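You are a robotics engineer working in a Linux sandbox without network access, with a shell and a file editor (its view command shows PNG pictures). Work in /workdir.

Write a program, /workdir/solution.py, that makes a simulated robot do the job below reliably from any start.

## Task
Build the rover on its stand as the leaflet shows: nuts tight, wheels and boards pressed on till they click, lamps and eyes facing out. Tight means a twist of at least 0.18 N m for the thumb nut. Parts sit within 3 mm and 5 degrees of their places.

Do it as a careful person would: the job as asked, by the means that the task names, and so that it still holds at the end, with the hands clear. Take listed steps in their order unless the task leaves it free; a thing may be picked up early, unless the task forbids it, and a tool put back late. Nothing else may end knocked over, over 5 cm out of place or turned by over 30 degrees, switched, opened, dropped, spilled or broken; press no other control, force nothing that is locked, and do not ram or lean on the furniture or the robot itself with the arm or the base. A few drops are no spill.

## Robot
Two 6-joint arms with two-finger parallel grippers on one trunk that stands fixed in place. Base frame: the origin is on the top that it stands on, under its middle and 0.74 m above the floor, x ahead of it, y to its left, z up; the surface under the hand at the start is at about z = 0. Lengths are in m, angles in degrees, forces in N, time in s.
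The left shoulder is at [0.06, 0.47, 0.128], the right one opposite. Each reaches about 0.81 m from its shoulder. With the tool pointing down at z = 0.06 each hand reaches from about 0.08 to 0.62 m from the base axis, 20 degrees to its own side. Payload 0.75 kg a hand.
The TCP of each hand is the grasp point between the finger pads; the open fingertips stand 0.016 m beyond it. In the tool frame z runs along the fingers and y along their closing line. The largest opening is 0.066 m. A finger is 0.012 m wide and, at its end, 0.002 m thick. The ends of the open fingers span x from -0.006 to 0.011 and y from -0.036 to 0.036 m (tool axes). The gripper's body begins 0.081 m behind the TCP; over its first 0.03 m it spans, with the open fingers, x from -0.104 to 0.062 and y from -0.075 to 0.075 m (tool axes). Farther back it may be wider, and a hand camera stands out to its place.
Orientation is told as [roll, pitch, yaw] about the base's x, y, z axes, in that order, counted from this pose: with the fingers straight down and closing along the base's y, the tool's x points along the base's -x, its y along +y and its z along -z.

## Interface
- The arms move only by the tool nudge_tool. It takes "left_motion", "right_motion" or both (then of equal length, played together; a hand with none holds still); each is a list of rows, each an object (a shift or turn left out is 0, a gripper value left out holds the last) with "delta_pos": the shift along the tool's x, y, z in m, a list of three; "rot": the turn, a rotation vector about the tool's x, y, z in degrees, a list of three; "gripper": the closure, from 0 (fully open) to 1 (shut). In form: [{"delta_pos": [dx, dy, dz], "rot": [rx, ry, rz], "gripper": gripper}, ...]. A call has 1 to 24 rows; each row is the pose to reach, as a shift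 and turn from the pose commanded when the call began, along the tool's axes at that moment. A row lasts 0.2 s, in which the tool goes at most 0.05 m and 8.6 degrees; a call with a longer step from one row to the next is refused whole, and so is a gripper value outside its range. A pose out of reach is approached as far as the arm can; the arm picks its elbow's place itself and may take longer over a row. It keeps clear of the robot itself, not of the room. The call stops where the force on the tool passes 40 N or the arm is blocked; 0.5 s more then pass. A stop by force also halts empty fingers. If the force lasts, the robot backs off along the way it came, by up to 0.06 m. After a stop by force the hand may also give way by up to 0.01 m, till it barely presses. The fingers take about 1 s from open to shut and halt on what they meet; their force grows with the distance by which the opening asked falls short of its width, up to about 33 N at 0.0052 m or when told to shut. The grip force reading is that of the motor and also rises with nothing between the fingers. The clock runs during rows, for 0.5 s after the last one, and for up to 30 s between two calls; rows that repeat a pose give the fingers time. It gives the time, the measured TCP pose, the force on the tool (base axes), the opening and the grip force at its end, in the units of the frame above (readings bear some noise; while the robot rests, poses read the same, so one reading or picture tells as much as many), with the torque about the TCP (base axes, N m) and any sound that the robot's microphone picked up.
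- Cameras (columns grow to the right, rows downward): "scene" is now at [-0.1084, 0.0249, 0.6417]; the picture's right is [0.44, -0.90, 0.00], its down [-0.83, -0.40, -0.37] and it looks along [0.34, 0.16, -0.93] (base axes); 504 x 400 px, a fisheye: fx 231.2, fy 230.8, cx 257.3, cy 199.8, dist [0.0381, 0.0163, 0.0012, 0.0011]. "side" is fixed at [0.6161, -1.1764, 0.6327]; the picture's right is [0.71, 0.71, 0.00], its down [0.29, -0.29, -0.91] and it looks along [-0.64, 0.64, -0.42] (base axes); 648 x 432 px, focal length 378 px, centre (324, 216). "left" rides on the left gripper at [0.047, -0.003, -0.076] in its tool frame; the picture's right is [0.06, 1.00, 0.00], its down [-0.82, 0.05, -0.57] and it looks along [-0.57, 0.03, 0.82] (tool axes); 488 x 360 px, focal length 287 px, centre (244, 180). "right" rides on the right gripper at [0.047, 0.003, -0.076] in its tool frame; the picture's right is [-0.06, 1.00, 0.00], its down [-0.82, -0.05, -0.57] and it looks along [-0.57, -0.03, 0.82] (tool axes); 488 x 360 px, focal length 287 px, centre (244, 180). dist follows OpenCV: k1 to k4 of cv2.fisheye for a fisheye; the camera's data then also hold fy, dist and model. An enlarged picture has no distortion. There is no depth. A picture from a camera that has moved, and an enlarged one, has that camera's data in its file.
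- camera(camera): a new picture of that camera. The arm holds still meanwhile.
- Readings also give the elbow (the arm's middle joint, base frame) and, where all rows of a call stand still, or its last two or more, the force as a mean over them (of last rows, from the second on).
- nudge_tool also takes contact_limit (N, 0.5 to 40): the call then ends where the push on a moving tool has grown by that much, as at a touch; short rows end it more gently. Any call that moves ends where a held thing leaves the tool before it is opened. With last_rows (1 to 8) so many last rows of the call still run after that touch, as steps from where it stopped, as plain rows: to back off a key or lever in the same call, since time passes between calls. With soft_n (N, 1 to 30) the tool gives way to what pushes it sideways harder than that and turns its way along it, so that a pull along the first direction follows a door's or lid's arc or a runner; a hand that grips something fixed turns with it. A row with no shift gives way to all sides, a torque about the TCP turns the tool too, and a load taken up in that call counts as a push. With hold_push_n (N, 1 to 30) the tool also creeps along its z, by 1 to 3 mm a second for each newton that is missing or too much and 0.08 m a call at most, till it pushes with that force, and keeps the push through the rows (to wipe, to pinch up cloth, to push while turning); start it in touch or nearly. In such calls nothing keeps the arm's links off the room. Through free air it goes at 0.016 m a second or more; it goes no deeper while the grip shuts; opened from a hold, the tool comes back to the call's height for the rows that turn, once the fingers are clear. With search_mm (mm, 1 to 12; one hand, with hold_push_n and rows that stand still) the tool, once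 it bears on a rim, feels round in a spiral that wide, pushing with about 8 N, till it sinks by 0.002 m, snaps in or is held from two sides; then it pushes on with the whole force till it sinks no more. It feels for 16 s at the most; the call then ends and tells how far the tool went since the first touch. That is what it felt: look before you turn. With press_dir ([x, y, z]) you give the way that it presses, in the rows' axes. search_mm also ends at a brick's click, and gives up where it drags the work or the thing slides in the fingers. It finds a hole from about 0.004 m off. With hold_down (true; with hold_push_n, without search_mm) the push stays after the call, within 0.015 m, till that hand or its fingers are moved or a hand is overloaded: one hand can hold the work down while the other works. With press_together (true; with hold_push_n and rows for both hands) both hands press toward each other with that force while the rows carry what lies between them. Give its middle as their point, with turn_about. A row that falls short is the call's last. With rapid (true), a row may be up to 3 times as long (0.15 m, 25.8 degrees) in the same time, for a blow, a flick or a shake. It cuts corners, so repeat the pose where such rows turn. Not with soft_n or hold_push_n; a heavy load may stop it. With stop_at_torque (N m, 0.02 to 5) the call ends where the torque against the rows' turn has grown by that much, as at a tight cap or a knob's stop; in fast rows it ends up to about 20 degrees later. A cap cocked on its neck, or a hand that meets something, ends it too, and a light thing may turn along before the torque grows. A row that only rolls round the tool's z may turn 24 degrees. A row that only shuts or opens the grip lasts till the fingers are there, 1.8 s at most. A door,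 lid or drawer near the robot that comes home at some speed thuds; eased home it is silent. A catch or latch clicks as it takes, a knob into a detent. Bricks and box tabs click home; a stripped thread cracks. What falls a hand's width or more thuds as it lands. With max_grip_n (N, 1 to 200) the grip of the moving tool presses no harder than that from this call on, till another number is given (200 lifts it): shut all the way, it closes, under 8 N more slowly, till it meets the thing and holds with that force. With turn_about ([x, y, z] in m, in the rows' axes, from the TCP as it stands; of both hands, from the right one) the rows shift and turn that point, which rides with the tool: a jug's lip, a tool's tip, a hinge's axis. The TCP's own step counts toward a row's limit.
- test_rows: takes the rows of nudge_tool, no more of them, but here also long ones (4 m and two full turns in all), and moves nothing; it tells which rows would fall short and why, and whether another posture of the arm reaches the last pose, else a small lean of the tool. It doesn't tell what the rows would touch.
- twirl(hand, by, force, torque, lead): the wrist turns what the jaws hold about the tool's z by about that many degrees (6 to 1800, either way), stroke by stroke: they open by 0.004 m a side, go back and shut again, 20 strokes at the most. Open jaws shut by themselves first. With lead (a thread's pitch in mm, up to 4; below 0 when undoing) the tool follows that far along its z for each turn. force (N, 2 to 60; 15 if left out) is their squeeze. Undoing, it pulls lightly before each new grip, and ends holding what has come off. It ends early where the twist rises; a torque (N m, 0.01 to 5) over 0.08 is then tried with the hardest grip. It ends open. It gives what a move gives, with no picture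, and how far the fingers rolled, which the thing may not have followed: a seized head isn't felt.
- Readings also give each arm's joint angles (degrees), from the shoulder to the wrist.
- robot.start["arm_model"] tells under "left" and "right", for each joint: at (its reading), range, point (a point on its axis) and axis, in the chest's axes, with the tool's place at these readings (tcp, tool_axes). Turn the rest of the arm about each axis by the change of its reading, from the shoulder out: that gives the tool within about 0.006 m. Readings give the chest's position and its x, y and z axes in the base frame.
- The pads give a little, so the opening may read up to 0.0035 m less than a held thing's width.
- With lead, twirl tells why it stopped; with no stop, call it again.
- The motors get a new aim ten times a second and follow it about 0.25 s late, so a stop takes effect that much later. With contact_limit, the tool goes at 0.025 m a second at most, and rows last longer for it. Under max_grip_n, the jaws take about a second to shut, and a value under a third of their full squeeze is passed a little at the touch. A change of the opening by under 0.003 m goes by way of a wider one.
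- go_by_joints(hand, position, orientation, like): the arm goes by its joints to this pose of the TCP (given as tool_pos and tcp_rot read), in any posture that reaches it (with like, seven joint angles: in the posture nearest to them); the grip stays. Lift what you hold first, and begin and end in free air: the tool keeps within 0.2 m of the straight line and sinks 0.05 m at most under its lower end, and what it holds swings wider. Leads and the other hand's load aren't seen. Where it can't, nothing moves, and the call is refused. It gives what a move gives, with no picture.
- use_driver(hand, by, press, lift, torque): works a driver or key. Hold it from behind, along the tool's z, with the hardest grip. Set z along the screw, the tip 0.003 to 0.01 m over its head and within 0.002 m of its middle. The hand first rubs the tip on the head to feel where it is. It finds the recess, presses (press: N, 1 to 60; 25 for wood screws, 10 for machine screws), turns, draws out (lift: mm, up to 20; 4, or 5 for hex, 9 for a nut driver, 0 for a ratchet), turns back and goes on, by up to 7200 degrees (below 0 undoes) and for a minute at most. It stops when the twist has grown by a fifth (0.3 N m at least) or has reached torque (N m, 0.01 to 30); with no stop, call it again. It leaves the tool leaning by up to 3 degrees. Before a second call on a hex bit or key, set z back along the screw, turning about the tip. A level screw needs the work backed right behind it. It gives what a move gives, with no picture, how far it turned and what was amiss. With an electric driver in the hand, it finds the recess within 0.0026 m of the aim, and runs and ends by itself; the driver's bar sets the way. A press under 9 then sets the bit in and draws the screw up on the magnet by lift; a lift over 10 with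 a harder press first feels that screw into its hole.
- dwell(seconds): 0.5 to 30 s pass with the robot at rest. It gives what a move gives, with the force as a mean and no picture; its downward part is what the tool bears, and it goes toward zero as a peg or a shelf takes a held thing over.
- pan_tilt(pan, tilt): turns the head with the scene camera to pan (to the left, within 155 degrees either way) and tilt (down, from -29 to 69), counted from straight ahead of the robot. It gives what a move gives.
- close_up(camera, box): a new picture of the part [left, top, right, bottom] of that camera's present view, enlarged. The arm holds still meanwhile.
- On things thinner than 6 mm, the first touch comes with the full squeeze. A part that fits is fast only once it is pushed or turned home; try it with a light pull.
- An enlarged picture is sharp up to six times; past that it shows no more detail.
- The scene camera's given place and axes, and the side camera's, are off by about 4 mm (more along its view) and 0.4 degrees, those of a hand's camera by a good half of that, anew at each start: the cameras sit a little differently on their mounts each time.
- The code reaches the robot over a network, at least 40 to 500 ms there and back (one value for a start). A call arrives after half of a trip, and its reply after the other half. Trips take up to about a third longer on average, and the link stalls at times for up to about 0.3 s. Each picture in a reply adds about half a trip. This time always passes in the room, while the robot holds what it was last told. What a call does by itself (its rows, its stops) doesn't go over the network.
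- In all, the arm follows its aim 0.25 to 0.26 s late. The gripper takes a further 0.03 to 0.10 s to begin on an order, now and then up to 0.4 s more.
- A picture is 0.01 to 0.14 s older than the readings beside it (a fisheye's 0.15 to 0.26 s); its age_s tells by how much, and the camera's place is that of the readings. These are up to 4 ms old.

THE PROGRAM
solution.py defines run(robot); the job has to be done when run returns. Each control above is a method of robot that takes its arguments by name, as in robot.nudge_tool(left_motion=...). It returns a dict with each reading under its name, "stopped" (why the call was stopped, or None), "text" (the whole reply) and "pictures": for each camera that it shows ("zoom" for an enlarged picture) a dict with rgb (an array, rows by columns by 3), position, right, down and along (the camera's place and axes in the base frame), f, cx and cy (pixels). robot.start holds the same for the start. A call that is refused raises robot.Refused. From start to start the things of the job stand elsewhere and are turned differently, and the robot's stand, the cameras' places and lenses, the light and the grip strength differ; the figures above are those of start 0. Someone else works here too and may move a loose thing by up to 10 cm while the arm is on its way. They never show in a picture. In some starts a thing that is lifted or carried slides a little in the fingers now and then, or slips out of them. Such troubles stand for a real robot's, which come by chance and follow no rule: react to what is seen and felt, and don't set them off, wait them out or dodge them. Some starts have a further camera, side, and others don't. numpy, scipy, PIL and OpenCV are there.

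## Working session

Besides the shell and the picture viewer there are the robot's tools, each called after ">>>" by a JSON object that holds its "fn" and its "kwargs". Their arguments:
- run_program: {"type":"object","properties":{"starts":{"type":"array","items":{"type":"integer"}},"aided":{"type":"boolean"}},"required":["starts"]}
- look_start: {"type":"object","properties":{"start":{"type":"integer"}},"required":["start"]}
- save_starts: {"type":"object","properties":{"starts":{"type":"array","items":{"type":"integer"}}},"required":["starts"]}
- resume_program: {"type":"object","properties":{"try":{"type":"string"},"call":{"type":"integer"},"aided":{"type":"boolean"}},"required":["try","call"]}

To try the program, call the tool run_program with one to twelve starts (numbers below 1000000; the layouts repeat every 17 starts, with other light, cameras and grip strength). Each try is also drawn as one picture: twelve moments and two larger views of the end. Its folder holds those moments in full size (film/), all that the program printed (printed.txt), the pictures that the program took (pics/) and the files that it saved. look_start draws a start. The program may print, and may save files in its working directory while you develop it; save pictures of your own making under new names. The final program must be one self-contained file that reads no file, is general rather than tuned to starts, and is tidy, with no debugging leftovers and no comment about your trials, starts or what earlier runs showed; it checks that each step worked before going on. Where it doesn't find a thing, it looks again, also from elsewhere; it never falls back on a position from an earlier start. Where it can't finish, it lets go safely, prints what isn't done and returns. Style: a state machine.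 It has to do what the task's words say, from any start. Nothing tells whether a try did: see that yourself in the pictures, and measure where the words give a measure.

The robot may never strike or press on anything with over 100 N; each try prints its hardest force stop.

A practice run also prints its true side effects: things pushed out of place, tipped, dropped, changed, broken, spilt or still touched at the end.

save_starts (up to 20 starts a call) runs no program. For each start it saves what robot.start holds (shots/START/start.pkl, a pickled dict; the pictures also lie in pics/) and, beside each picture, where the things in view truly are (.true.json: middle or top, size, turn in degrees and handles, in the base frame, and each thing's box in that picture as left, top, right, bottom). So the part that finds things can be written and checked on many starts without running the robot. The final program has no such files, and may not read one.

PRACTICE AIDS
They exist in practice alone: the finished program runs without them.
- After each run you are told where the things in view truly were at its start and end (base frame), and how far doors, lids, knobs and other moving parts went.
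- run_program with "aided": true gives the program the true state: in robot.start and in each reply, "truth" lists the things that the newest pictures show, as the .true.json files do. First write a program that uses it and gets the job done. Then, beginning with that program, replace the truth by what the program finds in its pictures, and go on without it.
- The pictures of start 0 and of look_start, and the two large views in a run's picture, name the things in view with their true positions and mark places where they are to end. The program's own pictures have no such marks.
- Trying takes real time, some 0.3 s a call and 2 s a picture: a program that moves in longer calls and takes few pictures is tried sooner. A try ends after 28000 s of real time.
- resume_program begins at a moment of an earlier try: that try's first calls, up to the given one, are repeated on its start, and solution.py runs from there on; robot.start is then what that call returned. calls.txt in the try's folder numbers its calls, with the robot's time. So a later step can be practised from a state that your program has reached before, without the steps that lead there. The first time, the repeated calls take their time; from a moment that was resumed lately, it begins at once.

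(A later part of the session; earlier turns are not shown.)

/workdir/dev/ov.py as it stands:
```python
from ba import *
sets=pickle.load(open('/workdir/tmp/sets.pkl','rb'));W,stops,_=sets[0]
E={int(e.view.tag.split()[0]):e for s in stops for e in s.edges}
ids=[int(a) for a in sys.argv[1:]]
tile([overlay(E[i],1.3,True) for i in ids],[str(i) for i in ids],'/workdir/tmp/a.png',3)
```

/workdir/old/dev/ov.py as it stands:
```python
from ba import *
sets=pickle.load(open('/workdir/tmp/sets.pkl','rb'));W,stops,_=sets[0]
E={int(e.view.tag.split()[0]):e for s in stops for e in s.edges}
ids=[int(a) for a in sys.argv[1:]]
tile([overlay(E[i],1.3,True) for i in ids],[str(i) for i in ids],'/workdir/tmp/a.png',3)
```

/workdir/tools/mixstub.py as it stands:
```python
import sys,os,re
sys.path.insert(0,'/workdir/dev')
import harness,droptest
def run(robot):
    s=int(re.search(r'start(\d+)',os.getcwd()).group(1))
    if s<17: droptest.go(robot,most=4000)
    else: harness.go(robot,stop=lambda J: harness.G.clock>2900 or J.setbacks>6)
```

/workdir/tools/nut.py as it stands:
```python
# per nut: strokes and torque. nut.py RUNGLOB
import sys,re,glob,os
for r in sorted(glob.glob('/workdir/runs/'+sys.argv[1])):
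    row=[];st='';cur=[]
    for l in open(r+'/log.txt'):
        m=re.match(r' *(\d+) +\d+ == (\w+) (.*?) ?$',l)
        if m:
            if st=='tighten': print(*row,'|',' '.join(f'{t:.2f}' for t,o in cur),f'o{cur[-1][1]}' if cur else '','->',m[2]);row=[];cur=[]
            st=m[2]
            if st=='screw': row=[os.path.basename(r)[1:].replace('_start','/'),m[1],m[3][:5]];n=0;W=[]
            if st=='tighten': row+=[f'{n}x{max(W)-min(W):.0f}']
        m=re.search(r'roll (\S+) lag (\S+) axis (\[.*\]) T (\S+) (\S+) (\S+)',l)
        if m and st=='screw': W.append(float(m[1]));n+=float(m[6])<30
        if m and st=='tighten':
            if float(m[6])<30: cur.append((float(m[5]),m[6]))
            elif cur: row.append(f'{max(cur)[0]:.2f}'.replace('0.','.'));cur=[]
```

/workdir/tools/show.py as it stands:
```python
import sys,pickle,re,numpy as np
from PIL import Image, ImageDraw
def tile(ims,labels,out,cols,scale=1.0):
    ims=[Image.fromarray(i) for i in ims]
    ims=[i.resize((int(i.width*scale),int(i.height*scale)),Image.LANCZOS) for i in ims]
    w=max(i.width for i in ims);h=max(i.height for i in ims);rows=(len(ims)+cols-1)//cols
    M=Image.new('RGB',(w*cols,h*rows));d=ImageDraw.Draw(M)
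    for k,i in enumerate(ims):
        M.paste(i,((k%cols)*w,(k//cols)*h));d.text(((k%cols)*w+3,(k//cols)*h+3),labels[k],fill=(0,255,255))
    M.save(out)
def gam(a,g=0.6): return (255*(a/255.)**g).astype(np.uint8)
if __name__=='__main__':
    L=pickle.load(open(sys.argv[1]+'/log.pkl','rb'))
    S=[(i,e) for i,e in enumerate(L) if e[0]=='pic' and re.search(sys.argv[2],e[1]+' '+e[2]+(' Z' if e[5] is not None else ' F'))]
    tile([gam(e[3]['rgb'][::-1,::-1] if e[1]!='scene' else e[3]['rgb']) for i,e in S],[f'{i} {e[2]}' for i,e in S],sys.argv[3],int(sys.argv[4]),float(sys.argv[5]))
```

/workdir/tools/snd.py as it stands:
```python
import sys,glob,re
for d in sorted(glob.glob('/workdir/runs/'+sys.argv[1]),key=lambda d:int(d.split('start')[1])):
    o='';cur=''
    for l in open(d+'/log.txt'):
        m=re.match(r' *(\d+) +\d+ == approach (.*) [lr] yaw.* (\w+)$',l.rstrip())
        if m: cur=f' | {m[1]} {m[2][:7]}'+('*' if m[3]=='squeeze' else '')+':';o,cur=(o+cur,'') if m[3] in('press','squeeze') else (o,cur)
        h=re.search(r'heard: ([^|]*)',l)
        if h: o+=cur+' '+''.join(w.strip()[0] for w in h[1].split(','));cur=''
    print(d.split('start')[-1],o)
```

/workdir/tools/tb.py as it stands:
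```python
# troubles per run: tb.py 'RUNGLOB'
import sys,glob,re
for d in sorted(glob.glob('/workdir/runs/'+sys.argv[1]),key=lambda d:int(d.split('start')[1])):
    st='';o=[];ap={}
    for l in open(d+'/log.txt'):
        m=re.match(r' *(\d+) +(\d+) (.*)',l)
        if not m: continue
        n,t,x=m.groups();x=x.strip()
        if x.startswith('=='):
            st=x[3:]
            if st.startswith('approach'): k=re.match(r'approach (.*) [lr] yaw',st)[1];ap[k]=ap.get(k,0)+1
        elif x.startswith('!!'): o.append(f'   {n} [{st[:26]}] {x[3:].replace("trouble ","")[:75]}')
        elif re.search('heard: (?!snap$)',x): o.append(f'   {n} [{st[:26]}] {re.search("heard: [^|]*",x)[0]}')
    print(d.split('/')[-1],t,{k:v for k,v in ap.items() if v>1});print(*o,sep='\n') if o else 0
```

```bash
cd /workdir; python3 tools/tb.py '029_start[23][0-9]' | cut -c1-220; python3 tools/nut.py '029_start[23][0-9]' | cut -c1-200; python3 tools/snd.py '029_start[23][0-9]' | cut -c1-250
```

```text
029_start21 1504 {'computer': 3, 'right light bar': 2}
   941 [press green board] heard: snap, pop
   1221 [insert right light bar] heard: pop
029_start23 1232 {'computer': 2}
   886 [insert purple board] heard: snap, pop, pop
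029_start25 1497 {'deck': 2, 'computer': 3, 'right light bar': 2}
   492 [inspect deck] Trouble it sits askew
   987 [press green board] heard: snap, pop
   1043 [insert purple board] heard: pop
029_start26 1295 {'right light bar': 2}
029_start28 1200 {'right light bar': 2}
029_start29 1723 {'battery': 7, 'computer': 3, 'green board': 2, 'right light bar': 2}
   381 [bring battery] Stopped stopped in row 11 (left hand): the held thing left the tool; the co
   463 [inspect battery] Trouble it sits askew
   508 [inspect battery] Trouble it sits askew
   551 [inspect battery] Trouble it sits askew
   564 [take battery] PartLost the fingers closed to 29.2 mm
   1169 [press green board] heard: snap, pop
   1223 [insert purple board] heard: snap, pop, pop
029_start32 1206 {'range finder': 2}
   1076 [inspect range finder] Trouble it sits askew
029_start33 1382 {'range finder': 2}
29/21 499 rear  11x180 .03 .02 .03 .09 | 0.05 0.11 0.14 0.19 0.22 0.28 0.31 o22.9 -> release
29/21 683 front 11x180 .04 .05 .03 .03 | 0.03 0.06 0.10 0.16 0.20 0.25 0.31 o23.2 -> release
29/23 439 rear  11x180 .01 .01 .03 .03 .24 | 0.28 0.30 o24.5 -> release
29/23 625 front 11x180 .01 .02 .01 .03 .02 .23 | 0.25 0.35 o23.6 -> release
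29/25 555 rear  11x180 .01 -.01 -.00 .02 .18 | 0.13 0.04 -0.07 0.20 0.22 0.26 0.30 o22.6 -> release
29/25 747 front 11x179 .01 .02 .03 .03 .27 | 0.26 0.20 0.14 0.10 -0.04 0.14 0.33 o22.9 -> release
29/26 456 rear  11x180 .00 -.00 .01 .02 .20 | 0.25 0.22 0.19 0.10 0.04 0.24 0.29 o22.7 -> release
29/26 653 front 11x180 .03 .03 .05 .05 .23 | 0.24 0.29 o24.3 -> release
29/28 447 rear  11x180 .02 .02 .01 .02 .26 | 0.30 o24.5 -> release
29/28 631 front 11x179 -.01 -.00 -.01 .03 | 0.06 0.06 0.09 0.09 0.16 0.21 0.25 0.32 o23.2 -> release
29/29 726 rear  11x180 .01 -.00 -.01 .01 .16 | 0.20 0.21 0.15 0.03 0.20 0.29 0.31 o22.9 -> release
29/29 955 front 11x180 .01 -.00 -.02 .00 | -0.03 -0.01 0.03 0.05 0.07 0.16 0.14 0.23 0.30 o24.2 -> release
29/32 426 rear  11x179 .02 .01 .01 .03 .15 | 0.04 -0.01 0.12 0.19 0.22 0.28 0.29 o23.0 -> release
29/32 622 front 11x179 .02 .00 -.00 .01 .18 | 0.08 0.04 -0.02 0.06 0.19 0.24 0.31 o22.8 -> release
29/33 442 rear  11x179 .01 .01 .02 .05 | 0.03 0.08 0.11 0.12 0.18 0.20 0.26 0.32 o23.2 -> release
29/33 645 front 11x179 .03 -.01 .01 .01 -.01 .13 | -0.02 0.15 0.18 0.23 0.26 0.31 o23.0 -> release
21  | 175 right w: s | 240 left wh: s | 877 compute: s | 911 green b: sp | 955 compute*: s | 978 purple : s | 1015 blue bo: s | 1199 right l: p | 1235 compute*: s
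23  | 146 right w: s | 196 left wh: s | 798 compute: s | 836 green b: s | 869 purple : spp s | 900 compute*: s | 931 blue bo: s
25  | 156 right w: s | 230 left wh: s | 933 compute: s | 965 green b: sp | 1001 compute*: s | 1023 purple : s p | 1056 compute*: s | 1077 blue bo: s
26  | 152 right w: s | 198 left wh: s | 815 compute: s | 847 green b: s | 881 purple : s | 918 blue bo: s
28  | 150 right w: s | 201 left wh: s | 784 compute: s | 823 green b: s | 855 purple : s | 888 blue bo: s
29  | 152 right w: s | 213 left wh: s | 1106 compute: s | 1144 green b: sp | 1183 compute*: s | 1205 purple : spp s | 1237 compute*: | 1266 green b*: s | 1291 blue bo: s
32  | 151 right w: s | 198 left wh: s | 824 compute: s | 857 green b: s | 890 purple : s | 923 blue bo: s
33  | 147 right w: s | 192 left wh: s | 879 compute: s | 911 green b: s | 943 purple : s | 975 blue bo: s
```

```bash
cd /workdir && python3 tools/tb.py '029_start[2357]' | cut -c1-2500
```

```text
029_start2 393 {'chassis': 6}
   38 [bring chassis] Stopped test drop
   90 [take chassis] Stopped stopped in row 5 (left hand): the force on the tool passed its limi
   120 [take chassis] Stopped stopped in row 5 (left hand): the force on the tool passed its limi
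   150 [take chassis] Stopped stopped in row 4 (left hand): the force on the tool passed its limi
   174 [take chassis] Stopped stopped in row 6 (left hand): the force on the tool passed its limi
   196 [approach chassis l yaw -17] PartLost it is not where it was
   199 [choose chassis] SKIPPED chassis
029_start3 1734 {'chassis': 2, 'right motor': 2, 'left motor': 3, 'right wheel': 2, 'left wheel': 2, 'rear spacer': 2, 'rear nut': 2, 'front nut': 2}
   39 [bring chassis] Stopped test drop
   142 [bring right motor] Stopped test drop
   222 [bring left motor] Stopped test drop
   252 [approach left motor r yaw ] PartLost it is not where it was
   322 [bring right wheel] Stopped test drop
   416 [bring left wheel] Stopped test drop
   504 [bring rear spacer] Stopped test drop
   603 [bring front spacer] Stopped test drop
   626 [choose front spacer] PartLost no grip reaches it
   641 [choose front spacer] PartLost no grip reaches it
   656 [choose front spacer] PartLost no grip reaches it
   671 [choose front spacer] PartLost no grip reaches it
   686 [choose front spacer] PartLost no grip reaches it
   689 [choose front spacer] SKIPPED front spacer
   710 [bring battery] Stopped test drop
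   729 [search battery] Stopped out of reach
   754 [choose battery] PartLost no grip reaches it
   769 [choose battery] PartLost no grip reaches it
   784 [choose battery] PartLost no grip reaches it
   799 [choose battery] PartLost no grip reaches it
   802 [choose battery] SKIPPED battery
   824 [bring rear nut] Stopped test drop
   900 [bring front nut] Stopped test drop
029_start5 581 {'chassis': 5}
   37 [bring chassis] Stopped test drop
   92 [take chassis] Stopped stopped in row 1 (left hand): the force on the tool passed its limi
   122 [take chassis] Stopped stopped in row 1 (left hand): the force on the tool passed its limi
   223 [insert chassis] Trouble it does not go in
   328 [insert chassis] Trouble it does not go in
   352 [choose chassis] SKIPPED chassis
029_start7 2532 {'chassis': 4, 'right motor': 2, 'left motor': 4, 'rear spacer': 4, 'front spacer': 2, 'battery': 3, 'rear nut': 4, 'front nut': 3}
   37 [bring chassis] Stopped test drop
   152 [insert chassis] Trouble it does not go in
   230 [inspect chassis] Trouble it sits askew
   301 [bring right motor] Stopped test drop
   343 [bring right motor] SiteLost the hand does not see what it should
   395 [inspect right motor] Trouble it sits askew
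   400 [choose right motor] PartLost no grip reaches it
   410 [search right motor] SiteLost the hand does not see what it should
   441 [choose right motor] PartLost no grip reaches it
   444 [choose right motor] SKIPPED right motor
   449 [approach left motor r yaw ] PartLost it is not where it was
   484 [bring left motor] Stopped test drop
   604 [inspect left motor] Trouble it sits askew
   609 [choose left motor] PartLost no grip reaches it
   624 [choose left motor] PartLost no grip reaches it
   627 [choose left motor] SKIPPED left motor
   631 [acquaint rear spacer] SiteLost the hand does not see what it should
   646 [acquaint rear spacer] SiteLost the hand does not see what it should
   679 [bring rear spacer] Stopped test drop
   742 [lower rear spacer] SiteLost the hand does not see what it should
   766 [approach rear spacer r yaw] PartLost it is not where it was
   838 [lower rear spacer] SiteLost the hand does not see what it should
   851 [choose rear spacer] SKIPPED rear spacer
   855 [acquaint front spacer] SiteLost the hand does not see what it should
   870 [acquaint front spacer] SiteLost the hand does not see what it should
   903 [bring front spacer] Stopped test drop
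   1019 [inspect front spacer] PartLost it is not in its place
   1031 [search front spacer] SiteLost the hand does not see what it should
   1080 [search front spacer] SiteLost the hand does not see what it should
   1091 [choose front spacer] SKIPPED front spacer
   1109 [acquaint battery] SiteLost the hand does not see what it should
   1134 [acquaint battery] SiteLost the hand does not see what it should
   1188 [bring battery] Stopped test drop
   1208 [search battery] Stopped out of reach
   1393 [insert battery] SiteLost the hand does not see what it should
   1406 [choose battery] SKIPPED battery
   1410 [acquaint rear nut] SiteLost the hand does not see what it should
   1425 [acquaint rear nut] SiteLost the hand does not see what it should
   1458 [bring rear nut] Stopped test drop
   1523 [inspect rear nut] SiteLost the hand does not see what it should
   1543 [approach rear nut r yaw -8] SiteLost the hand does not see what it should
   1563 [approach rear nut r yaw -8] SiteLost the hand does not see what it should
   1574 [choose rear nut] SKIPPED rear nut
   1578 [acquaint front nut] SiteLost the hand does not see what it should
   1593 [acquaint front nut] SiteLost the hand does not see what it should
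   1626 [bring front nut] Stopped test drop
   1690 [inspect front nut] PartLost it is not in its place
   1710 [search front nut] SiteLost the hand does not see what it should
   1766 [approach front nut l yaw -] PartLost it is not where it was
   1769 [choose front nut] SKIPPED front nut
```

```bash
cd /workdir && for s in 2 5 7; do echo "--- $s"; python3 tools/b.py 029_start$s 30 95 'move' | cut -c1-230; done
```

```text
--- 2
30 mv z28 [.4 -1.2 .1] F [0 -1 6]
31 mv z28 [0 -.5 -.7] F [3 -6 -1]
32 grip 0 -> 40.5 32.8
33 m.84/160 h[.6 .1 -.2 0 0 0] 
34 mv z44 [-.7 1.2 -1.1] F [1 -1 -7]
34 == bring chassis 
35 mv z80 [.2 .2 -.3] F [0 -1 -7]
36 grip 47.5 -> 47.3 .1
37 mv z124 [-.7 .4 .3] F [2 -1 -5]
38 grip 0 -> .0 25.6
38 !! trouble Stopped test drop
38 == retreat chassis 
40 grip 6.0 -> 6.1 .1
41 mv z152 [-.1 -.1 1.3] F [0 -1 -6]
42 mv z190 [-.7 -.4 -1.1] F [-6 1 -4]
49 refind frame tray [191.5 277.2 0] 4.0
49 == choose chassis 
49 == search chassis 
51 candidates 58s .52 [191 266 37] [7 -178 -1]; .30 [188 291 30] [11 2 -164]; .27 [184 260 70] [-114 -48 -91]; .27 [209 277 30] [-3 8 42];
54 mv z113 [.7 .1 -.1] F [4 -6 2]
55 left hand [-.8 -4.8 0 -.2 -.4 .5] m.50/169
56 mv z113 [.6 -.6 1] F [4 -6 0]
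57 left hand [1.3 -.6 -2.2 .1 -.1 -.2] m.40/100
57 candidates 44s .53 [204 272 30] [12 1 -174]; .24 [185 272 70] [-139 -6 -111]; .20 [197 256 66] [62 97 -43]; .16 [160 267 70] [4 -103 4];
57 m.55/235 d[0 0 0 0 0 0] 
60 mv z113 [.5 1 -.3] F [-3 5 -2]
61 left hand [.9 -.1 .6 -.1 -.2 -.7] m.47/150
62 mv z113 [-.7 .5 .6] F [5 -4 -1]
63 left hand [.6 -.3 -.1 -.1 0 -.3] m.50/127
63 candidates 42s .36 [186 286 70] [-142 -5 -107]; .32 [200 278 30] [-7 5 111]; .21 [207 297 30] [-9 2 151]; .16 [160 289 70] [3 -104 2];
63 m.41/195 d[0 0 0 0 0 0] 
66 mv z187 [.7 .9 -.1] F [-2 5 -3]
67 left hand [-.1 4.2 .7 .7 .2 .1] m.57/129
68 mv z187 [-.1 .3 1.9] F [3 -6 2]
69 left hand [.1 1.5 1.1 0 .2 -.2] m.49/118
69 candidates 28s .51 [204 279 13] [-7 173 5]; .34 [204 287 38] [126 128 1]; .32 [191 282 66] [-4 110 3]; .27 [190 273 32] [-97 -115 40];
69 m.73/169 d[0 .1 0 0 0 0] 
69 == choose chassis 
70 mv z190 [-.5 -1.3 -1.5] F [-7 1 -3]
73 == acquaint chassis 
74 mv z140 [.9 1.4 .2] F [2 -7 2]
75 left hand [-.6 -1.6 -.9 0 -.1 .2] m.81/208
75 == choose chassis 
76 mv z190 [-1.8 -.3 -.5] F [-7 1 -3]
79 == approach chassis l yaw 7>-0 tilt 142 w 41 [189 279 75]
80 mv z45 [.1 .4 -.2] F [1 0 4]
81 left hand [1.9 1.6 -.9 .9 -.5 .3] m.56/147
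81 m.55/108 s[33.8 -1.9 35.4 -6.3 64.1 -4] g1
81 == take chassis 
82 mv z31 [.9 .5 4.8] F [7 -1 17]
83 left hand [-.1 .7 .1 -.2 -.1 -.1] m.56/129
83 m.45/93 s[35.3 -1.3 31.4 -6.3 63.6 -2.7] 
84 mv z31 [.5 .9 4.3] F [6 2 22]
85 mv z31 [.5 .8 4.2] F [4 3 24]
86 mv z31 [.4 .7 4.1] F [-2 7 26]
87 mv z31 [.4 .3 4.1] F [-2 7 24]
88 mv z31 [.4 .1 4.1] F [2 6 26]
89 mv z31 [.3 0 4.1] F [3 3 28]
90 >> stops so far: 1, the hardest at 50 N | stopped in row 5 (left hand): the force on the tool passed its limit at 50 N (the readings are from after th
90 !! trouble Stopped stopped in row 5 (left hand): the force on the tool passed its limit at 50 N (the readings are from after the stop); the commanded 
90 == retreat chassis 
91 >> go_by_joints stops so far: 1, the hardest at 50 N
92 >> stops so far: 1, the hardest at 50 N
92 grip 53.800000000000004 -> 54.1 .1
93 >> stops so far: 1, the hardest at 50 N
93 mv z56 [.4 .7 -5.5] F [0 -1 -6]
94 >> stops so far: 1, the hardest at 50 N
94 mv z190 [-1.2 -.6 -1.7] F [1 -1 -4]
95 >> go_by_joints stops so far: 1, the hardest at 50 N
--- 5
30 mv z28 [-.1 .2 -.2] F [1 1 4]
31 grip 0 -> 40.5 25.9
32 m.81/159 h[1 0 1.7 -.2 0 -.4] 
33 mv z42 [-.8 .8 -.3] F [1 -2 -6]
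33 == bring chassis 
34 mv z66 [-1 .1 .5] F [0 0 -6]
35 grip 47.5 -> 47.5 .0
36 mv z111 [0 -.2 .8] F [0 -1 -5]
37 grip 0 -> .1 20.3
37 !! trouble Stopped test drop
37 == retreat chassis 
39 grip 6.1 -> 6.0 .2
40 mv z137 [-.4 .4 -.1] F [0 -1 -4]
41 mv z190 [-1 -.3 -1.4] F [-6 2 -3]
48 frame tray [-.1 1.6 0 0 0 0] m.69/403
48 refind frame tray [165.9 286.3 0] -1.1
48 == choose chassis 
48 == search chassis 
50 candidates 28s .53 [154 285 32] [-141 1 0]; .25 [184 287 30] [-3 7 41]; .25 [168 279 66] [-56 99 38]; .23 [151 222 70] [72 -84 56];
53 mv z125 [1.4 -.4 1.5] F [3 -5 3]
54 left hand [1.2 .1 .6 0 .1 0] m.43/155
55 mv z125 [-.1 .6 .3] F [3 -5 1]
56 left hand [.2 .5 -1.1 0 -.1 -.3] m.46/118
56 candidates 27s .43 [179 288 31] [-13 0 178]; .31 [164 292 66] [1 109 0]; .29 [156 306 32] [138 -35 -13]; .25 [159 277 32] [-88 -123 44];
56 m.46/222 d[0 .1 0 0 0 -.1] 
59 mv z113 [-.3 1.4 -.2] F [-3 5 -1]
60 left hand [.1 -.2 .1 -.1 0 .2] m.41/173
61 mv z113 [.7 -.2 .3] F [5 -6 0]
62 left hand [.3 -4.3 -1.2 -.4 0 -.5] m.38/139
62 candidates 40s .27 [174 301 32] [137 -37 -13]; .26 [193 293 30] [-5 6 81]; .21 [175 282 70] [135 -14 107]; .17 [172 301 70] [-95 -66 -76];
62 m.33/148 d[0 -.1 0 0 0 0] 
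65 mv z185 [.2 -.2 -.6] F [-1 2 -2]
66 left hand [.5 3 .2 .1 .1 .3] m.51/136
67 mv z185 [-2 -.2 1.2] F [1 -3 2]
68 left hand [1.7 1.1 -1 -.1 .1 0] m.44/115
68 candidates 40s .30 [173 296 66] [-11 109 7]; .28 [174 293 30] [5 6 -74]; .22 [174 274 70] [127 -30 101]; .21 [195 292 30] [-3 7 48];
68 m.34/178 d[0 0 0 0 0 0] 
71 mv z111 [-.4 .6 0] F [1 -1 3]
72 left hand [-1 2.7 -1.2 0 -.1 0] m.44/165
73 mv z111 [-.8 .5 1.3] F [2 -1 1]
74 left hand [0 .1 -.8 .3 -.2 -.1] m.47/145
74 candidates 42s .30 [160 293 70] [139 -4 111]; .28 [176 290 30] [4 6 -71]; .24 [165 307 32] [139 -28 -10]; .18 [159 318 70] [-120 -41 -95];
74 m.33/181 d[0 0 0 0 0 0] 
74 == choose chassis 
76 == acquaint chassis 
77 mv z140 [0 .6 -.6] F [-2 5 -2]
78 left hand [.4 -4 .9 -.2 .2 .1] m.71/181
78 == choose chassis 
80 == approach chassis l yaw -1>169 tilt 0 w 41 lower
81 mv z62 [-.2 1.2 .1] F [1 -1 5]
82 left hand [-.9 .9 1.3 -.2 .3 -.1] m.53/161
82 m.44/127 d[0 -.3 0 0 0 .2] 
82 == take chassis 
83 mv z45 [.2 -.3 0] F [-1 -1 4]
84 left hand [-.5 -.1 -.3 .1 .2 -.1] m.50/155
84 m.39/123 d[.2 -.1 0 0 0 .1] 
85 mv z21 [.8 -2 4.7] F [-5 3 25]
86 mv z21 [1 -2 4.6] F [-7 6 29]
87 mv z21 [1.2 -2.4 4.5] F [-8 6 33]
88 mv z21 [1.5 -2.8 4.6] F [-8 4 38]
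89 mv z21 [1.7 -3.1 4.6] F [-7 4 36]
90 mv z21 [2 -3.3 4.6] F [-6 1 35]
91 mv z21 [2.2 -3.3 4.6] F [-7 2 36]
92 >> stops so far: 1, the hardest at 42 N | stopped in row 1 (left hand): the force on the tool passed its limit at 42 N (the readings are from after th
92 !! trouble Stopped stopped in row 1 (left hand): the force on the tool passed its limit at 42 N (the readings are from after the stop); the commanded 
92 == retreat chassis 
93 >> go_by_joints stops so far: 1, the hardest at 42 N
94 >> stops so far: 1, the hardest at 42 N
94 grip 53.9 -> 53.5 .1
95 >> stops so far: 1, the hardest at 42 N
95 mv z51 [-1.4 3.8 -4.2] F [0 -1 -6]
--- 7
30 mv z28 [-.6 -.1 -.1] F [0 -1 4]
31 grip 0 -> 40.1 33.3
32 m.85/155 h[.8 .1 .8 -.1 .2 -.2] 
33 mv z43 [-.4 1.7 -1.3] F [0 0 -7]
33 == bring chassis 
34 mv z89 [-.3 .9 -1.4] F [0 -1 -7]
35 grip 47.099999999999994 -> 47.7 .1
36 mv z133 [-.5 -.9 0] F [0 -1 -6]
37 grip 0 -> .2 26.0
37 !! trouble Stopped test drop
37 == retreat chassis 
39 grip 6.2 -> 6.2 .2
40 mv z159 [.7 .3 -.1] F [-3 5 -4]
41 mv z190 [-.9 -.1 -.4] F [-5 1 -4]
48 refind frame tray [166.9 281.9 0] -1.9
48 == choose chassis 
48 == search chassis 
50 candidates 48s .54 [156 282 32] [-141 3 -1]; .42 [180 286 30] [-11 0 177]; .25 [146 252 32] [141 0 0]; .25 [152 217 70] [69 -84 55];
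53 mv z125 [.6 .4 .3] F [4 -5 2]
54 left hand [.3 -1.7 .2 .5 .1 .2] m.47/147
55 mv z125 [.7 0 .4] F [4 -6 0]
56 left hand [.1 .9 -.1 -.3 0 -.2] m.56/110
56 candidates 25s .50 [180 284 30] [-13 1 178]; .31 [159 301 32] [139 -35 -14]; .29 [163 272 32] [-90 -122 44]; .26 [154 294 70] [120 -41 96];
56 m.54/218 d[0 0 0 0 0 0] 
59 mv z113 [-.6 1.2 .3] F [-4 5 -2]
61 mv z113 [.8 .6 1.2] F [4 -5 0]
62 left hand [-1.3 .3 -.5 -.2 .3 .7] m.55/126
62 candidates 29s .30 [186 288 30] [-6 6 92]; .29 [177 290 70] [141 -1 112]; .21 [171 309 32] [109 -98 -35]; .13 [156 283 70] [9 -103 7];
62 m.29/270 d[0 0 0 0 0 0] 
65 mv z125 [.4 1.2 -.5] F [-2 7 -4]
66 left hand [.8 .4 0 0 -.2 -.7] m.49/153
67 mv z125 [-.7 -1 .7] F [3 -7 1]
68 left hand [-1.9 -.8 4.3 -.2 .1 -.3] m.36/125
68 candidates 37s .30 [162 272 30] [-7 7 91]; .24 [141 271 70] [141 -5 109]; .15 [161 266 66] [62 96 -44]; .12 [122 259 70] [20 -102 15];
68 m.32/275 d[.1 -.1 0 0 0 -.3] 
71 mv z112 [-.5 .1 .3] F [-1 0 4]
72 left hand [.8 .3 -2.6 .2 -.2 0] m.42/152
73 mv z112 [.2 -.8 .5] F [4 -5 0]
74 left hand [.5 -.5 -1 .2 -.1 -.3] m.40/125
74 candidates 33s .35 [179 288 30] [-6 5 90]; .32 [166 293 70] [-142 2 -110]; .17 [155 275 70] [30 -101 26]; .13 [137 291 70] [-2 -102 -1];
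74 m.35/256 d[.5 -.1 0 0 0 -.5] 
74 == choose chassis 
76 == acquaint chassis 
77 mv z140 [-.3 .8 0] F [-2 5 -3]
78 == choose chassis 
80 == approach chassis l yaw -2>172 tilt 0 w 41 lower
81 mv z62 [.7 .2 .4] F [0 0 4]
82 left hand [.8 -1 -.1 -.3 0 0] m.53/163
82 m.56/130 d[-1.2 -1.3 -.1 -.3 1.2 1.8] g1
82 == take chassis 
83 mv z45 [-.1 .1 .6] F [1 0 4]
84 left hand [-.2 0 -.2 -.1 -.1 -.1] m.50/150
84 m.39/121 d[.1 -.4 0 0 0 .4] 
85 mv z21 [1 -1.2 4.1] F [-5 3 23]
86 mv z21 [1.5 -1.5 4.1] F [-6 5 30]
87 mv z21 [1.8 -2 4.1] F [-7 6 36]
88 mv z21 [2.2 -2.2 4.2] F [-7 7 33]
89 mv z21 [2.4 -2.3 4.1] F [-4 4 33]
90 mv z21 [2.5 -2.6 4] F [-7 6 35]
91 mv z21 [2.7 -2.5 4.1] F [-3 3 31]
92 grip 0 -> 40.5 33.1
93 left hand [-.1 .3 -.3 -.1 -.1 .1] m.28/134
93 m.59/119 h[-10.6 .4 -3.6 1 .6 -.5] g1
94 mv z41 [-4 3 -4] F [1 -1 -7]
94 == bring chassis 
```

```bash
cd /workdir && cat src/c_kit.py && sed -n 95,182p src/b_shapes.py
```

```text
# ---------------------------------------------------------------- the kit
# A part's frame lies in the middle of its underside; x points to the rover's rear.

BLACK, GREY, STEEL, WOOD = (35, 32, 30), (125, 118, 110), (140, 134, 128), (190, 160, 115)
ORANGE, YELLOW, WHITE, GREEN = (180, 80, 30), (190, 145, 20), (190, 175, 155), (35, 85, 40)
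BLUE, PURPLE, TEAL, RED, ANY = (45, 70, 140), (90, 45, 115), (45, 95, 115), (160, 35, 28), (np.nan,) * 3
TRAY_FLOOR = 4.0
LARGE = 120.0  # a part of this size fills a hand's picture


def span(half, middle=0.0):
    return middle - half, middle + half


def rod(x, y, radius, z, colour, **more):
    return Solid(span(radius, x), span(radius, y), z, colour, axis=2, **more)


def axle(x, z, radius, y, colour, **more):
    return Solid(span(radius, x), y, span(radius, z), colour, axis=1, **more)


def hole(x, y, radius, z):
    return rod(x, y, radius, (z - 0.05, z + 0.02), ANY, weight=0.5)


def finger_shape(side):
    def level(z, bulge=0.0):
        inner, outer = 0.078 * z, min(1.55 + 0.41 * z, 25)
        return [(x, side * y, z) for x, y in ((-5.05 - 0.36 * z - bulge / 4, inner), (5.05 + 0.315 * z, inner),
                                              (-5.05 - 0.21 * z - bulge, outer), (5.05 + 0.19 * z, outer))]

    return Shape(Hull(level(0) + level(32), BLACK), Hull(level(32) + level(48), BLACK, 0),
                 Hull(level(48) + level(63, 11) + level(75, 11), BLACK, 0), spacing=1.0)


def stand_shape():
    return Shape(Solid(span(72), span(52), (0, 7.6), STEEL, 0.6), Solid(span(52), span(24), (7.6, 31), STEEL, 0.9),
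                 *(rod(42 * s, -13 * s, 3, (31, 39), ANY, rounding=1.5) for s in (1, -1)))


def chassis_shape():
    solids = [Solid((-68, 74), span(24), (0, 3), BLACK, 0.3), Solid((-26.7, 44.5), span(43), (0, 3), BLACK, 0.3)]
    solids.append(rod(-60, 0, 8, (-16, 0), WHITE, weight=0))
    for s in (1, -1):
        outer, inner, across = span(0.05, 42.9 * s), span(0.05, 18.2 * s), (18.2 * s, 43 * s)
        low = (((-24.6, 42.3), outer, 10.3), ((-24.6, 42.3), inner, 10.3), ((-26.7, -24.6), across, 12.3),
               ((42.3, 44.5), across, 12.3), (span(0.05, 31.4 * s), span(17), 8))
        tall = (((-23, -16), outer), ((-8, -0.8), outer), ((-23, -0.8), inner))
        solids += [Solid(x, y, (3, z), BLACK, weight=0.5) for x, y, z in low]
        solids += [Solid(x, y, (10.3, 18.2), BLACK, weight=0.5) for x, y in tall]
        solids += [rod(54 * s, 0, 2.85, (3, 51), ANY, rounding=1.5), hole(42 * s, -13 * s, 3.6, 3)]
    return Shape(*solids)


def deck_shape():
    pockets = (span(28.2), (18.9, 29.9), 7.6), (span(28.2), (-29.9, -18.9), 7.6), ((-82.6, -69.1), span(24.6), 10.1)
    return Shape(Solid((-83, 70), span(30), (0, 3), ORANGE, 0.4), Solid(span(20), span(3), (3, 8.8), ORANGE, 0.8, 0.3),
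                 hole(54, 0, 3.5, 3), hole(-54, 0, 3.5, 3), *(Solid(x, y, (3, z), ORANGE, weight=0.4) for x, y, z in pockets))


def motor_shape(side):
    return Shape(Solid((-31.9, 5), span(9.4), (0, 22), YELLOW, 1.5),
                 axle(-21, 11.2, 2.6, (9.4 * side, 21.1 * side), WHITE, rounding=0.8),
                 Solid((5, 11.8), span(8.2), span(10.8, 11.2), WHITE, 1.5, 0.5),
                 Solid((11.8, 27), span(8), span(10, 11.2), ANY, 4, 0),
                 Solid((27, 31.6), span(6.9), span(9.2, 11.2), BLACK, 2, 0.5), spacing=1.5)


def wheel_shape():
    """The wheel's frame lies in its middle; the hub points along y."""
    return Shape(axle(0, 0, 29.8, span(4.6), BLACK, rounding=1), axle(0, 0, 5.6, (4.6, 13.2), BLACK),
                 axle(0, 0, 2.8, (13.15, 13.22), ANY, weight=0.5), axle(0, 0, 7, (-4.8, -4.6), YELLOW), spacing=1.5)


def computer_shape():
    vents = [Solid(span(0.6, x), (0, 10.9), (10.95, 11.02), BLACK, weight=0.3) for x in range(-18, 19, 4)]
    return Shape(Solid(span(29.8), span(14.8), (0, 11), WHITE, 1.2), Solid(span(20), (-11.2, -6.9), (11, 15.3), BLACK, 1),
                 *vents, spacing=1.5)


def green_board_shape():
    return Shape(Solid(span(30), span(15), (8.3, 9.8), GREEN, 0.3),
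                 Solid(span(28.9), (9.35, 14.8), (0, 8.3), BLACK), Solid(span(28.9), (-14.8, -3.9), (0, 8.3), BLACK),
                 Solid(span(1.65, -18), span(7), (9.8, 14.7), BLACK, 1),
                 Solid(span(2.45, 18), span(5), (9.8, 14.7), BLACK, 1),
                 Solid(span(3.9), span(3.5, 4), (9.8, 10.8), BLACK, weight=0.5),
                 Solid(span(3), span(2, -8), (9.8, 10.8), BLACK, weight=0.5), spacing=1.5)


def small_board_shape(colour, chip):
    return Shape(Solid(span(8), span(10.95), (9.5, 11), colour, 0.3), Solid(span(7.85), span(10.85), (0, 9.5), BLACK),
                 chip, spacing=1.0)


def light_bar_shape():
    """The lamps face along -x."""
    lamps = [Solid((-3.6, -3), span(2.45, y), span(2.45, 10.9), WHITE, weight=0.5) for y in (-18, -6, 6, 18)]
    return Shape(Solid(span(3), span(25.8), (0, 17), WHITE, 1), Solid((-3.05, -2.5), span(24), (6.9, 15), BLACK),
                 *lamps, spacing=1.5)


def range_finder_shape():
    """The eyes face along -x."""
    eyes = [Solid((-11, -4), span(7.4, y), span(7.4, 17.7), ANY, axis=0, weight=0.5) for y in (-12, 12)]
    return Shape(Solid(span(4), span(21.9), (0, 26.9), RED, 1), *eyes, spacing=1.5)


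def tray_shape(x, y, holders=()):
    rims = [Solid((x[0] + 10, x[1] - 10), side, (0, 12), GREY, 1, 0.3) for side in ((y[0], y[0] + 3), (y[1] - 3, y[1]))]
    rims += [Solid(side, (y[0] + 10, y[1] - 10), (0, 12), GREY, 1, 0.3) for side in ((x[0], x[0] + 3), (x[1] - 3, x[1]))]
    return Shape(Solid(x, y, (0, TRAY_FLOOR), GREY, weight=0), *rims,
                 *(Solid(hx, hy, (TRAY_FLOOR, top), GREY) for hx, hy, top in holders), spacing=4.0)


GRIPPER_BODY = Shape(Solid((-59, 62), span(80), (93, 130), BLACK), Solid((62, 107), span(35), (93, 130), BLACK), spacing=12.0)
BATTERY = Shape(Solid(span(28.9), span(16.9), (0, 29.9), TEAL, 2))
SPACER = Shape(rod(0, 0, 8.03, (0, 34), WHITE), hole(0, 0, 3.4, 34), hole(0, 0, 3.4, 0), spacing=1.0)
NUT = Shape(rod(0, 0, 12.8, (13, 14), BLACK), rod(0, 0, 12.8, (4, 13), BLACK, weight=0.2),
            rod(0, 0, 7, (0, 4), BLACK), hole(0, 0, 3.25, 14), hole(0, 0, 3.25, 0), spacing=1.0)
BLUE_BOARD = small_board_shape(BLUE, Solid(span(2.9), span(2.9), (11, 12), BLACK, weight=0.5))
PURPLE_BOARD = small_board_shape(PURPLE, Solid(span(4.7), span(5.8), (11, 13.3), ANY, 0.3))

# How the kit is packed: each tray's shape, and its parts with their shapes and places.
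PACKING = {
    'frame tray': (tray_shape((-198.1, 96.2), (-157.3, 67.1)), {
        'chassis': (chassis_shape(), shift(-3, 0, 21.7)),
        'deck': (deck_shape(), shift(5, -103, 13.7)),
        'battery': (BATTERY, shift(-143, 17, 4)),
        'front nut': (NUT, shift(-119, -61, 4)),
        'rear nut': (NUT, shift(-119, -113, 4)),
        'front spacer': (SPACER, shift(-167, -61, 4)),
        'rear spacer': (SPACER, shift(-167, -113, 4))}),
    'electronics tray': (tray_shape((-156.5, 142.2), (-184.5, 40.4), (
        (span(22, 87.1), span(6.7, -145.2), 11.7), (span(22, -2.7), span(6.7, -136.3), 11.7),
        (span(6, -118), span(29, -24), 8.4), (span(6, -118), span(29, -114), 8.4),
        (span(7, -66.8), span(25, -124), 9.8))), {
        'right motor': (motor_shape(-1), shift(88, -3.5, 4)),
        'left motor': (motor_shape(1), shift(88, -77.5, 4)),
        'right wheel': (wheel_shape(), shift(87.1, -145.2, 34)),
        'left wheel': (wheel_shape(), shift(-2.7, -136.3, 34) @ turn(z=180)),
        'computer': (computer_shape(), shift(0, 0, 4)),
        'green board': (green_board_shape(), shift(0, -67, 4)),
        'blue board': (BLUE_BOARD, shift(-70, 4, 4)),
        'purple board': (PURPLE_BOARD, shift(-70, -52, 4)),
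        'right light bar': (light_bar_shape(), shift(-118, -114, 4)),
        'left light bar': (light_bar_shape(), shift(-118, -24, 4)),
        'range finder': (range_finder_shape(), shift(-66.8, -124, 4))}),
}
        self.solids, self.spacing = solids, spacing
        self.lo = np.min([s.lo for s in solids], axis=0)
        self.hi = np.max([s.hi for s in solids], axis=0)
        self.middle, self.size = (self.lo + self.hi) / 2, norm(self.hi - self.lo)
        parts = [s.edges(spacing if s.weight else 4 * spacing) for s in solids]
        self.owner = np.repeat(np.arange(len(solids)), [len(p) for p in parts])
        rows = np.vstack(parts)
        self.place, self.tangent, self.face1, self.face2 = np.split(rows[:, :12], 4, axis=1)
        self.flank = rows[:, 12] > 0
        lo, hi = (np.array([getattr(s, end) for s in solids])[self.owner] for end in ('lo', 'hi'))
        self.corner = lo + self.place * (hi - lo)
        self.radius = dot(hi - lo, np.abs(self.face1)) / 2 * self.flank
        self.rounding = np.array([s.rounding for s in solids])[self.owner] * ~self.flank
        self.weight = np.array([s.weight for s in solids])[self.owner]

    def box(self):
        return np.array([[x, y, z] for x in (self.lo[0], self.hi[0]) for y in (self.lo[1], self.hi[1])
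                         for z in (self.lo[2], self.hi[2])])

    def resting_poses(self):
        """The ways to lie on level ground with the middle over the origin, upright first."""
        planes, poses = ConvexHull(self.corner - self.middle).equations, []
        for down in np.array([[0, 0, -1], [0, 0, 1], [1, 0, 0], [-1, 0, 0], [0, 1, 0], [0, -1, 0]]):
            for _ in range(4):
                *down, depth = planes[np.argmin(planes[:, :3] @ down / planes[:, 3])]
            tilt = Rotation.align_vectors([[0, 0, -1]], [down])[0].as_rotvec(degrees=True)
            poses.append(shift(z=-depth) @ turn(*tilt) @ shift(*-self.middle))
        return poses

    def distance(self, points, most):
        """How far the nearest of the points lies outside, up to `most`."""
        points = points[np.all((points > self.lo - most) & (points < self.hi + most), axis=1)]
        return min(solid.distance(points).min(initial=most) for solid in self.solids) if len(points) else most

    def gap(self, other, pose, most=5.0):
        """The room between this shape and another that has `pose` in this one's frame."""
        corners = carry(pose, other.box())
        if np.any(corners.min(0) > self.hi + most) or np.any(corners.max(0) < self.lo - most):
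            return most
        return min(self.distance(carry(pose, other.corner), most), other.distance(carry(inv(pose), self.corner), most))

    def outline(self, eye):
        """For each edge point as seen from `eye`: its sharp and its rounded place, the way
        out of the solid across the line of sight, and how well it can be measured."""
        sight = unit(self.corner - eye)
        across = np.cross(self.tangent, sight)
        out, both = unit(across), self.face1 + self.face2
        cos1, cos2 = -dot(self.face1, sight), -dot(self.face2, sight)
        crease = (np.minimum(cos1, cos2) > 0) & ~self.flank
        out *= np.where(self.flank | (dot(out, both) > 0), 1, -1)[:, None]
        sharp = self.corner + out * self.radius[:, None]
        bulge = np.where(crease[:, None], both * 0.707, out)
        point = sharp + self.rounding[:, None] * (bulge - both)
        weight = self.weight * np.where(crease, 0.5 / (1 + (self.rounding / 0.4) ** 2), 1)
        weight = weight * np.linalg.norm(across, axis=1) * (self.flank | (np.maximum(cos1, cos2) > 0))
        return sharp, point, out, weight


class Body:
    """A frame in the tree of poses, with a shape or without."""

    def __init__(self, name, parent=None, local=None, shape=None):
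        self.name, self.parent, self.shape = name, parent, shape
        self.local = np.eye(4) if local is None else local

    @property
    def pose(self):
        return self.local if self.parent is None else self.parent.pose @ self.local

    @pose.setter
    def pose(self, pose):
        pose = pose if self.parent is None else inv(self.parent.pose) @ pose
        self.local = rigid(pose[:3, :3], pose[:3, 3])

    @property
    def middle(self):
        return carry(self.pose, self.shape.middle)

    @property
    def corners(self):
        return carry(self.pose, self.shape.box())

    def attach(self, parent):
        pose, self.parent = self.pose, parent
        self.pose = pose

    def rides_on(self, other):
        return self is other or (self.parent is not None and self.parent.rides_on(other))
```

```bash
cd /workdir && cat tools/ov.py; ls runs/029_start5/ov | sed -n 1,40p | tr '\n' ' '; python3 tools/ov.py '029_start5:50-56' 3 0.9
```

```text
# usage: ov.py RUN regex|a-b [cols] [scale] [step]  -> tmp/a.png
import sys,glob,re,os,numpy as np
from PIL import Image
from show import tile
F=[]
for run,pat in (x.split(':') for x in sys.argv[1].split('+')):
    fs=sorted(glob.glob(f'/workdir/runs/{run}/ov/*.jpg'));m=re.fullmatch(r'(\d+)-(\d+)',pat);num=lambda f:int(os.path.basename(f)[:4])
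    F+=[f for f in fs if (int(m[1])<=num(f)<=int(m[2]) if m else num(f) in map(int,pat.split(',')) if re.fullmatch(r'[\d,]+',pat) else re.search(pat,os.path.basename(f)))]
a=sys.argv[2:]+[None]*3;F=F[::int(a[2] or 1)][:24]
tile([np.array(Image.open(f)) for f in F],[f.split('/')[-3][9:]+' '+os.path.basename(f)[:-4] for f in F],'/workdir/tmp/a.png',int(a[0] or 4),float(a[1] or .8))
0017_chassis_acquaint.jpg 0021_chassis_acquaint.jpg 0023_chassis_acquaint.jpg 0027_chassis_approach.jpg 0029_chassis_take.jpg 0032_chassis_take.jpg 0048_chassis_retreat.jpg 0050_cand.jpg 0054_chassis_search.jpg 0056_cand.jpg 0056_chassis_search.jpg 0060_chassis_search.jpg 0062_cand.jpg 0062_chassis_search.jpg 0066_chassis_search.jpg 0068_cand.jpg 0068_chassis_search.jpg 0072_chassis_search.jpg 0074_cand.jpg 0074_chassis_search.jpg 0078_chassis_acquaint.jpg 0082_chassis_approach.jpg 0084_chassis_take.jpg 0103_chassis_retreat.jpg 0107_chassis_acquaint.jpg 0111_chassis_approach.jpg 0113_chassis_take.jpg 0133_chassis_retreat.jpg 0137_chassis_acquaint.jpg 0142_chassis_approach.jpg 0144_chassis_take.jpg 0153_chassis_take.jpg 0157_chassis_bring.jpg 0159_chassis_bring.jpg 0161_chassis_insert.jpg 0165_chassis_insert.jpg 0169_chassis_insert.jpg 0171_chassis_insert.jpg 0180_chassis_insert.jpg 0184_chassis_insert.jpg 
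```

View /workdir/tmp/a.png

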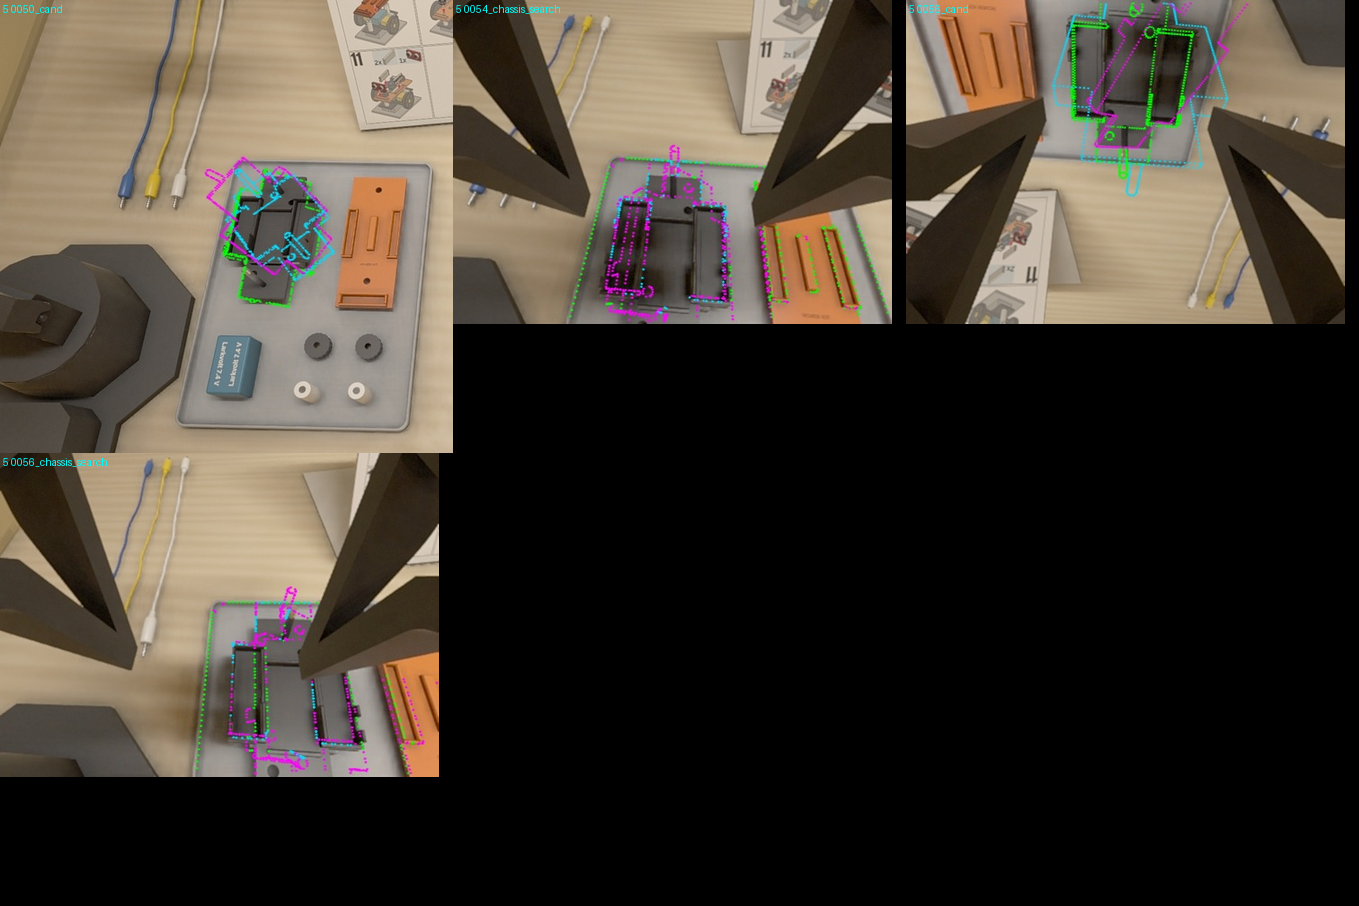

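```bash
cd /workdir && ls runs/029_start3/ov | grep -E 'cand|search' | tr '\n' ' '; ls runs/029_start29/ov | grep -E 'cand' ; python3 tools/ov.py '029_start3:cand' 6 0.55
```

```text
0052_cand.jpg 0056_chassis_search.jpg 0058_cand.jpg 0058_chassis_search.jpg 0062_chassis_search.jpg 0064_cand.jpg 0064_chassis_search.jpg 0068_chassis_search.jpg 0070_cand.jpg 0070_chassis_search.jpg 0074_chassis_search.jpg 0076_cand.jpg 0076_chassis_search.jpg 0155_cand.jpg 0159_right-motor_search.jpg 0160_right-motor_search.jpg 0162_right-motor_search.jpg 0163_cand.jpg 0163_right-motor_search.jpg 0235_cand.jpg 0239_left-motor_search.jpg 0240_left-motor_search.jpg 0242_left-motor_search.jpg 0243_cand.jpg 0243_left-motor_search.jpg 0259_cand.jpg 0263_left-motor_search.jpg 0264_left-motor_search.jpg 0266_left-motor_search.jpg 0267_cand.jpg 0267_left-motor_search.jpg 0335_cand.jpg 0339_right-wheel_search.jpg 0340_right-wheel_search.jpg 0342_right-wheel_search.jpg 0343_cand.jpg 0343_right-wheel_search.jpg 0429_cand.jpg 0433_left-wheel_search.jpg 0434_left-wheel_search.jpg 0436_left-wheel_search.jpg 0437_cand.jpg 0437_left-wheel_search.jpg 0517_cand.jpg 0521_rear-spacer_search.jpg 0522_rear-spacer_search.jpg 0524_rear-spacer_search.jpg 0525_cand.jpg 0525_rear-spacer_search.jpg 0616_cand.jpg 0620_front-spacer_search.jpg 0621_front-spacer_search.jpg 0623_front-spacer_search.jpg 0624_cand.jpg 0624_front-spacer_search.jpg 0631_cand.jpg 0635_front-spacer_search.jpg 0636_front-spacer_search.jpg 0638_front-spacer_search.jpg 0639_cand.jpg 0639_front-spacer_search.jpg 0646_cand.jpg 0650_front-spacer_search.jpg 0651_front-spacer_search.jpg 0653_front-spacer_search.jpg 0654_cand.jpg 0654_front-spacer_search.jpg 0661_cand.jpg 0665_front-spacer_search.jpg 0666_front-spacer_search.jpg 0668_front-spacer_search.jpg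 0669_cand.jpg 0669_front-spacer_search.jpg 0676_cand.jpg 0680_front-spacer_search.jpg 0681_front-spacer_search.jpg 0683_front-spacer_search.jpg 0684_cand.jpg 0684_front-spacer_search.jpg 0723_cand.jpg 0727_battery_search.jpg 0728_battery_search.jpg 0744_cand.jpg 0748_battery_search.jpg 0749_battery_search.jpg 0751_battery_search.jpg 0752_battery_search.jpg 0752_cand.jpg 0759_cand.jpg 0763_battery_search.jpg 0764_battery_search.jpg 0766_battery_search.jpg 0767_battery_search.jpg 0767_cand.jpg 0774_cand.jpg 0778_battery_search.jpg 0779_battery_search.jpg 0781_battery_search.jpg 0782_battery_search.jpg 0782_cand.jpg 0789_cand.jpg 0793_battery_search.jpg 0794_battery_search.jpg 0796_battery_search.jpg 0797_battery_search.jpg 0797_cand.jpg 0837_cand.jpg 0841_rear-nut_search.jpg 0842_rear-nut_search.jpg 0844_rear-nut_search.jpg 0845_cand.jpg 0845_rear-nut_search.jpg 0913_cand.jpg 0917_front-nut_search.jpg 0918_front-nut_search.jpg 0920_front-nut_search.jpg 0921_cand.jpg 0921_front-nut_search.jpg 0394_cand.jpg
0402_cand.jpg
0571_cand.jpg
0579_cand.jpg
```

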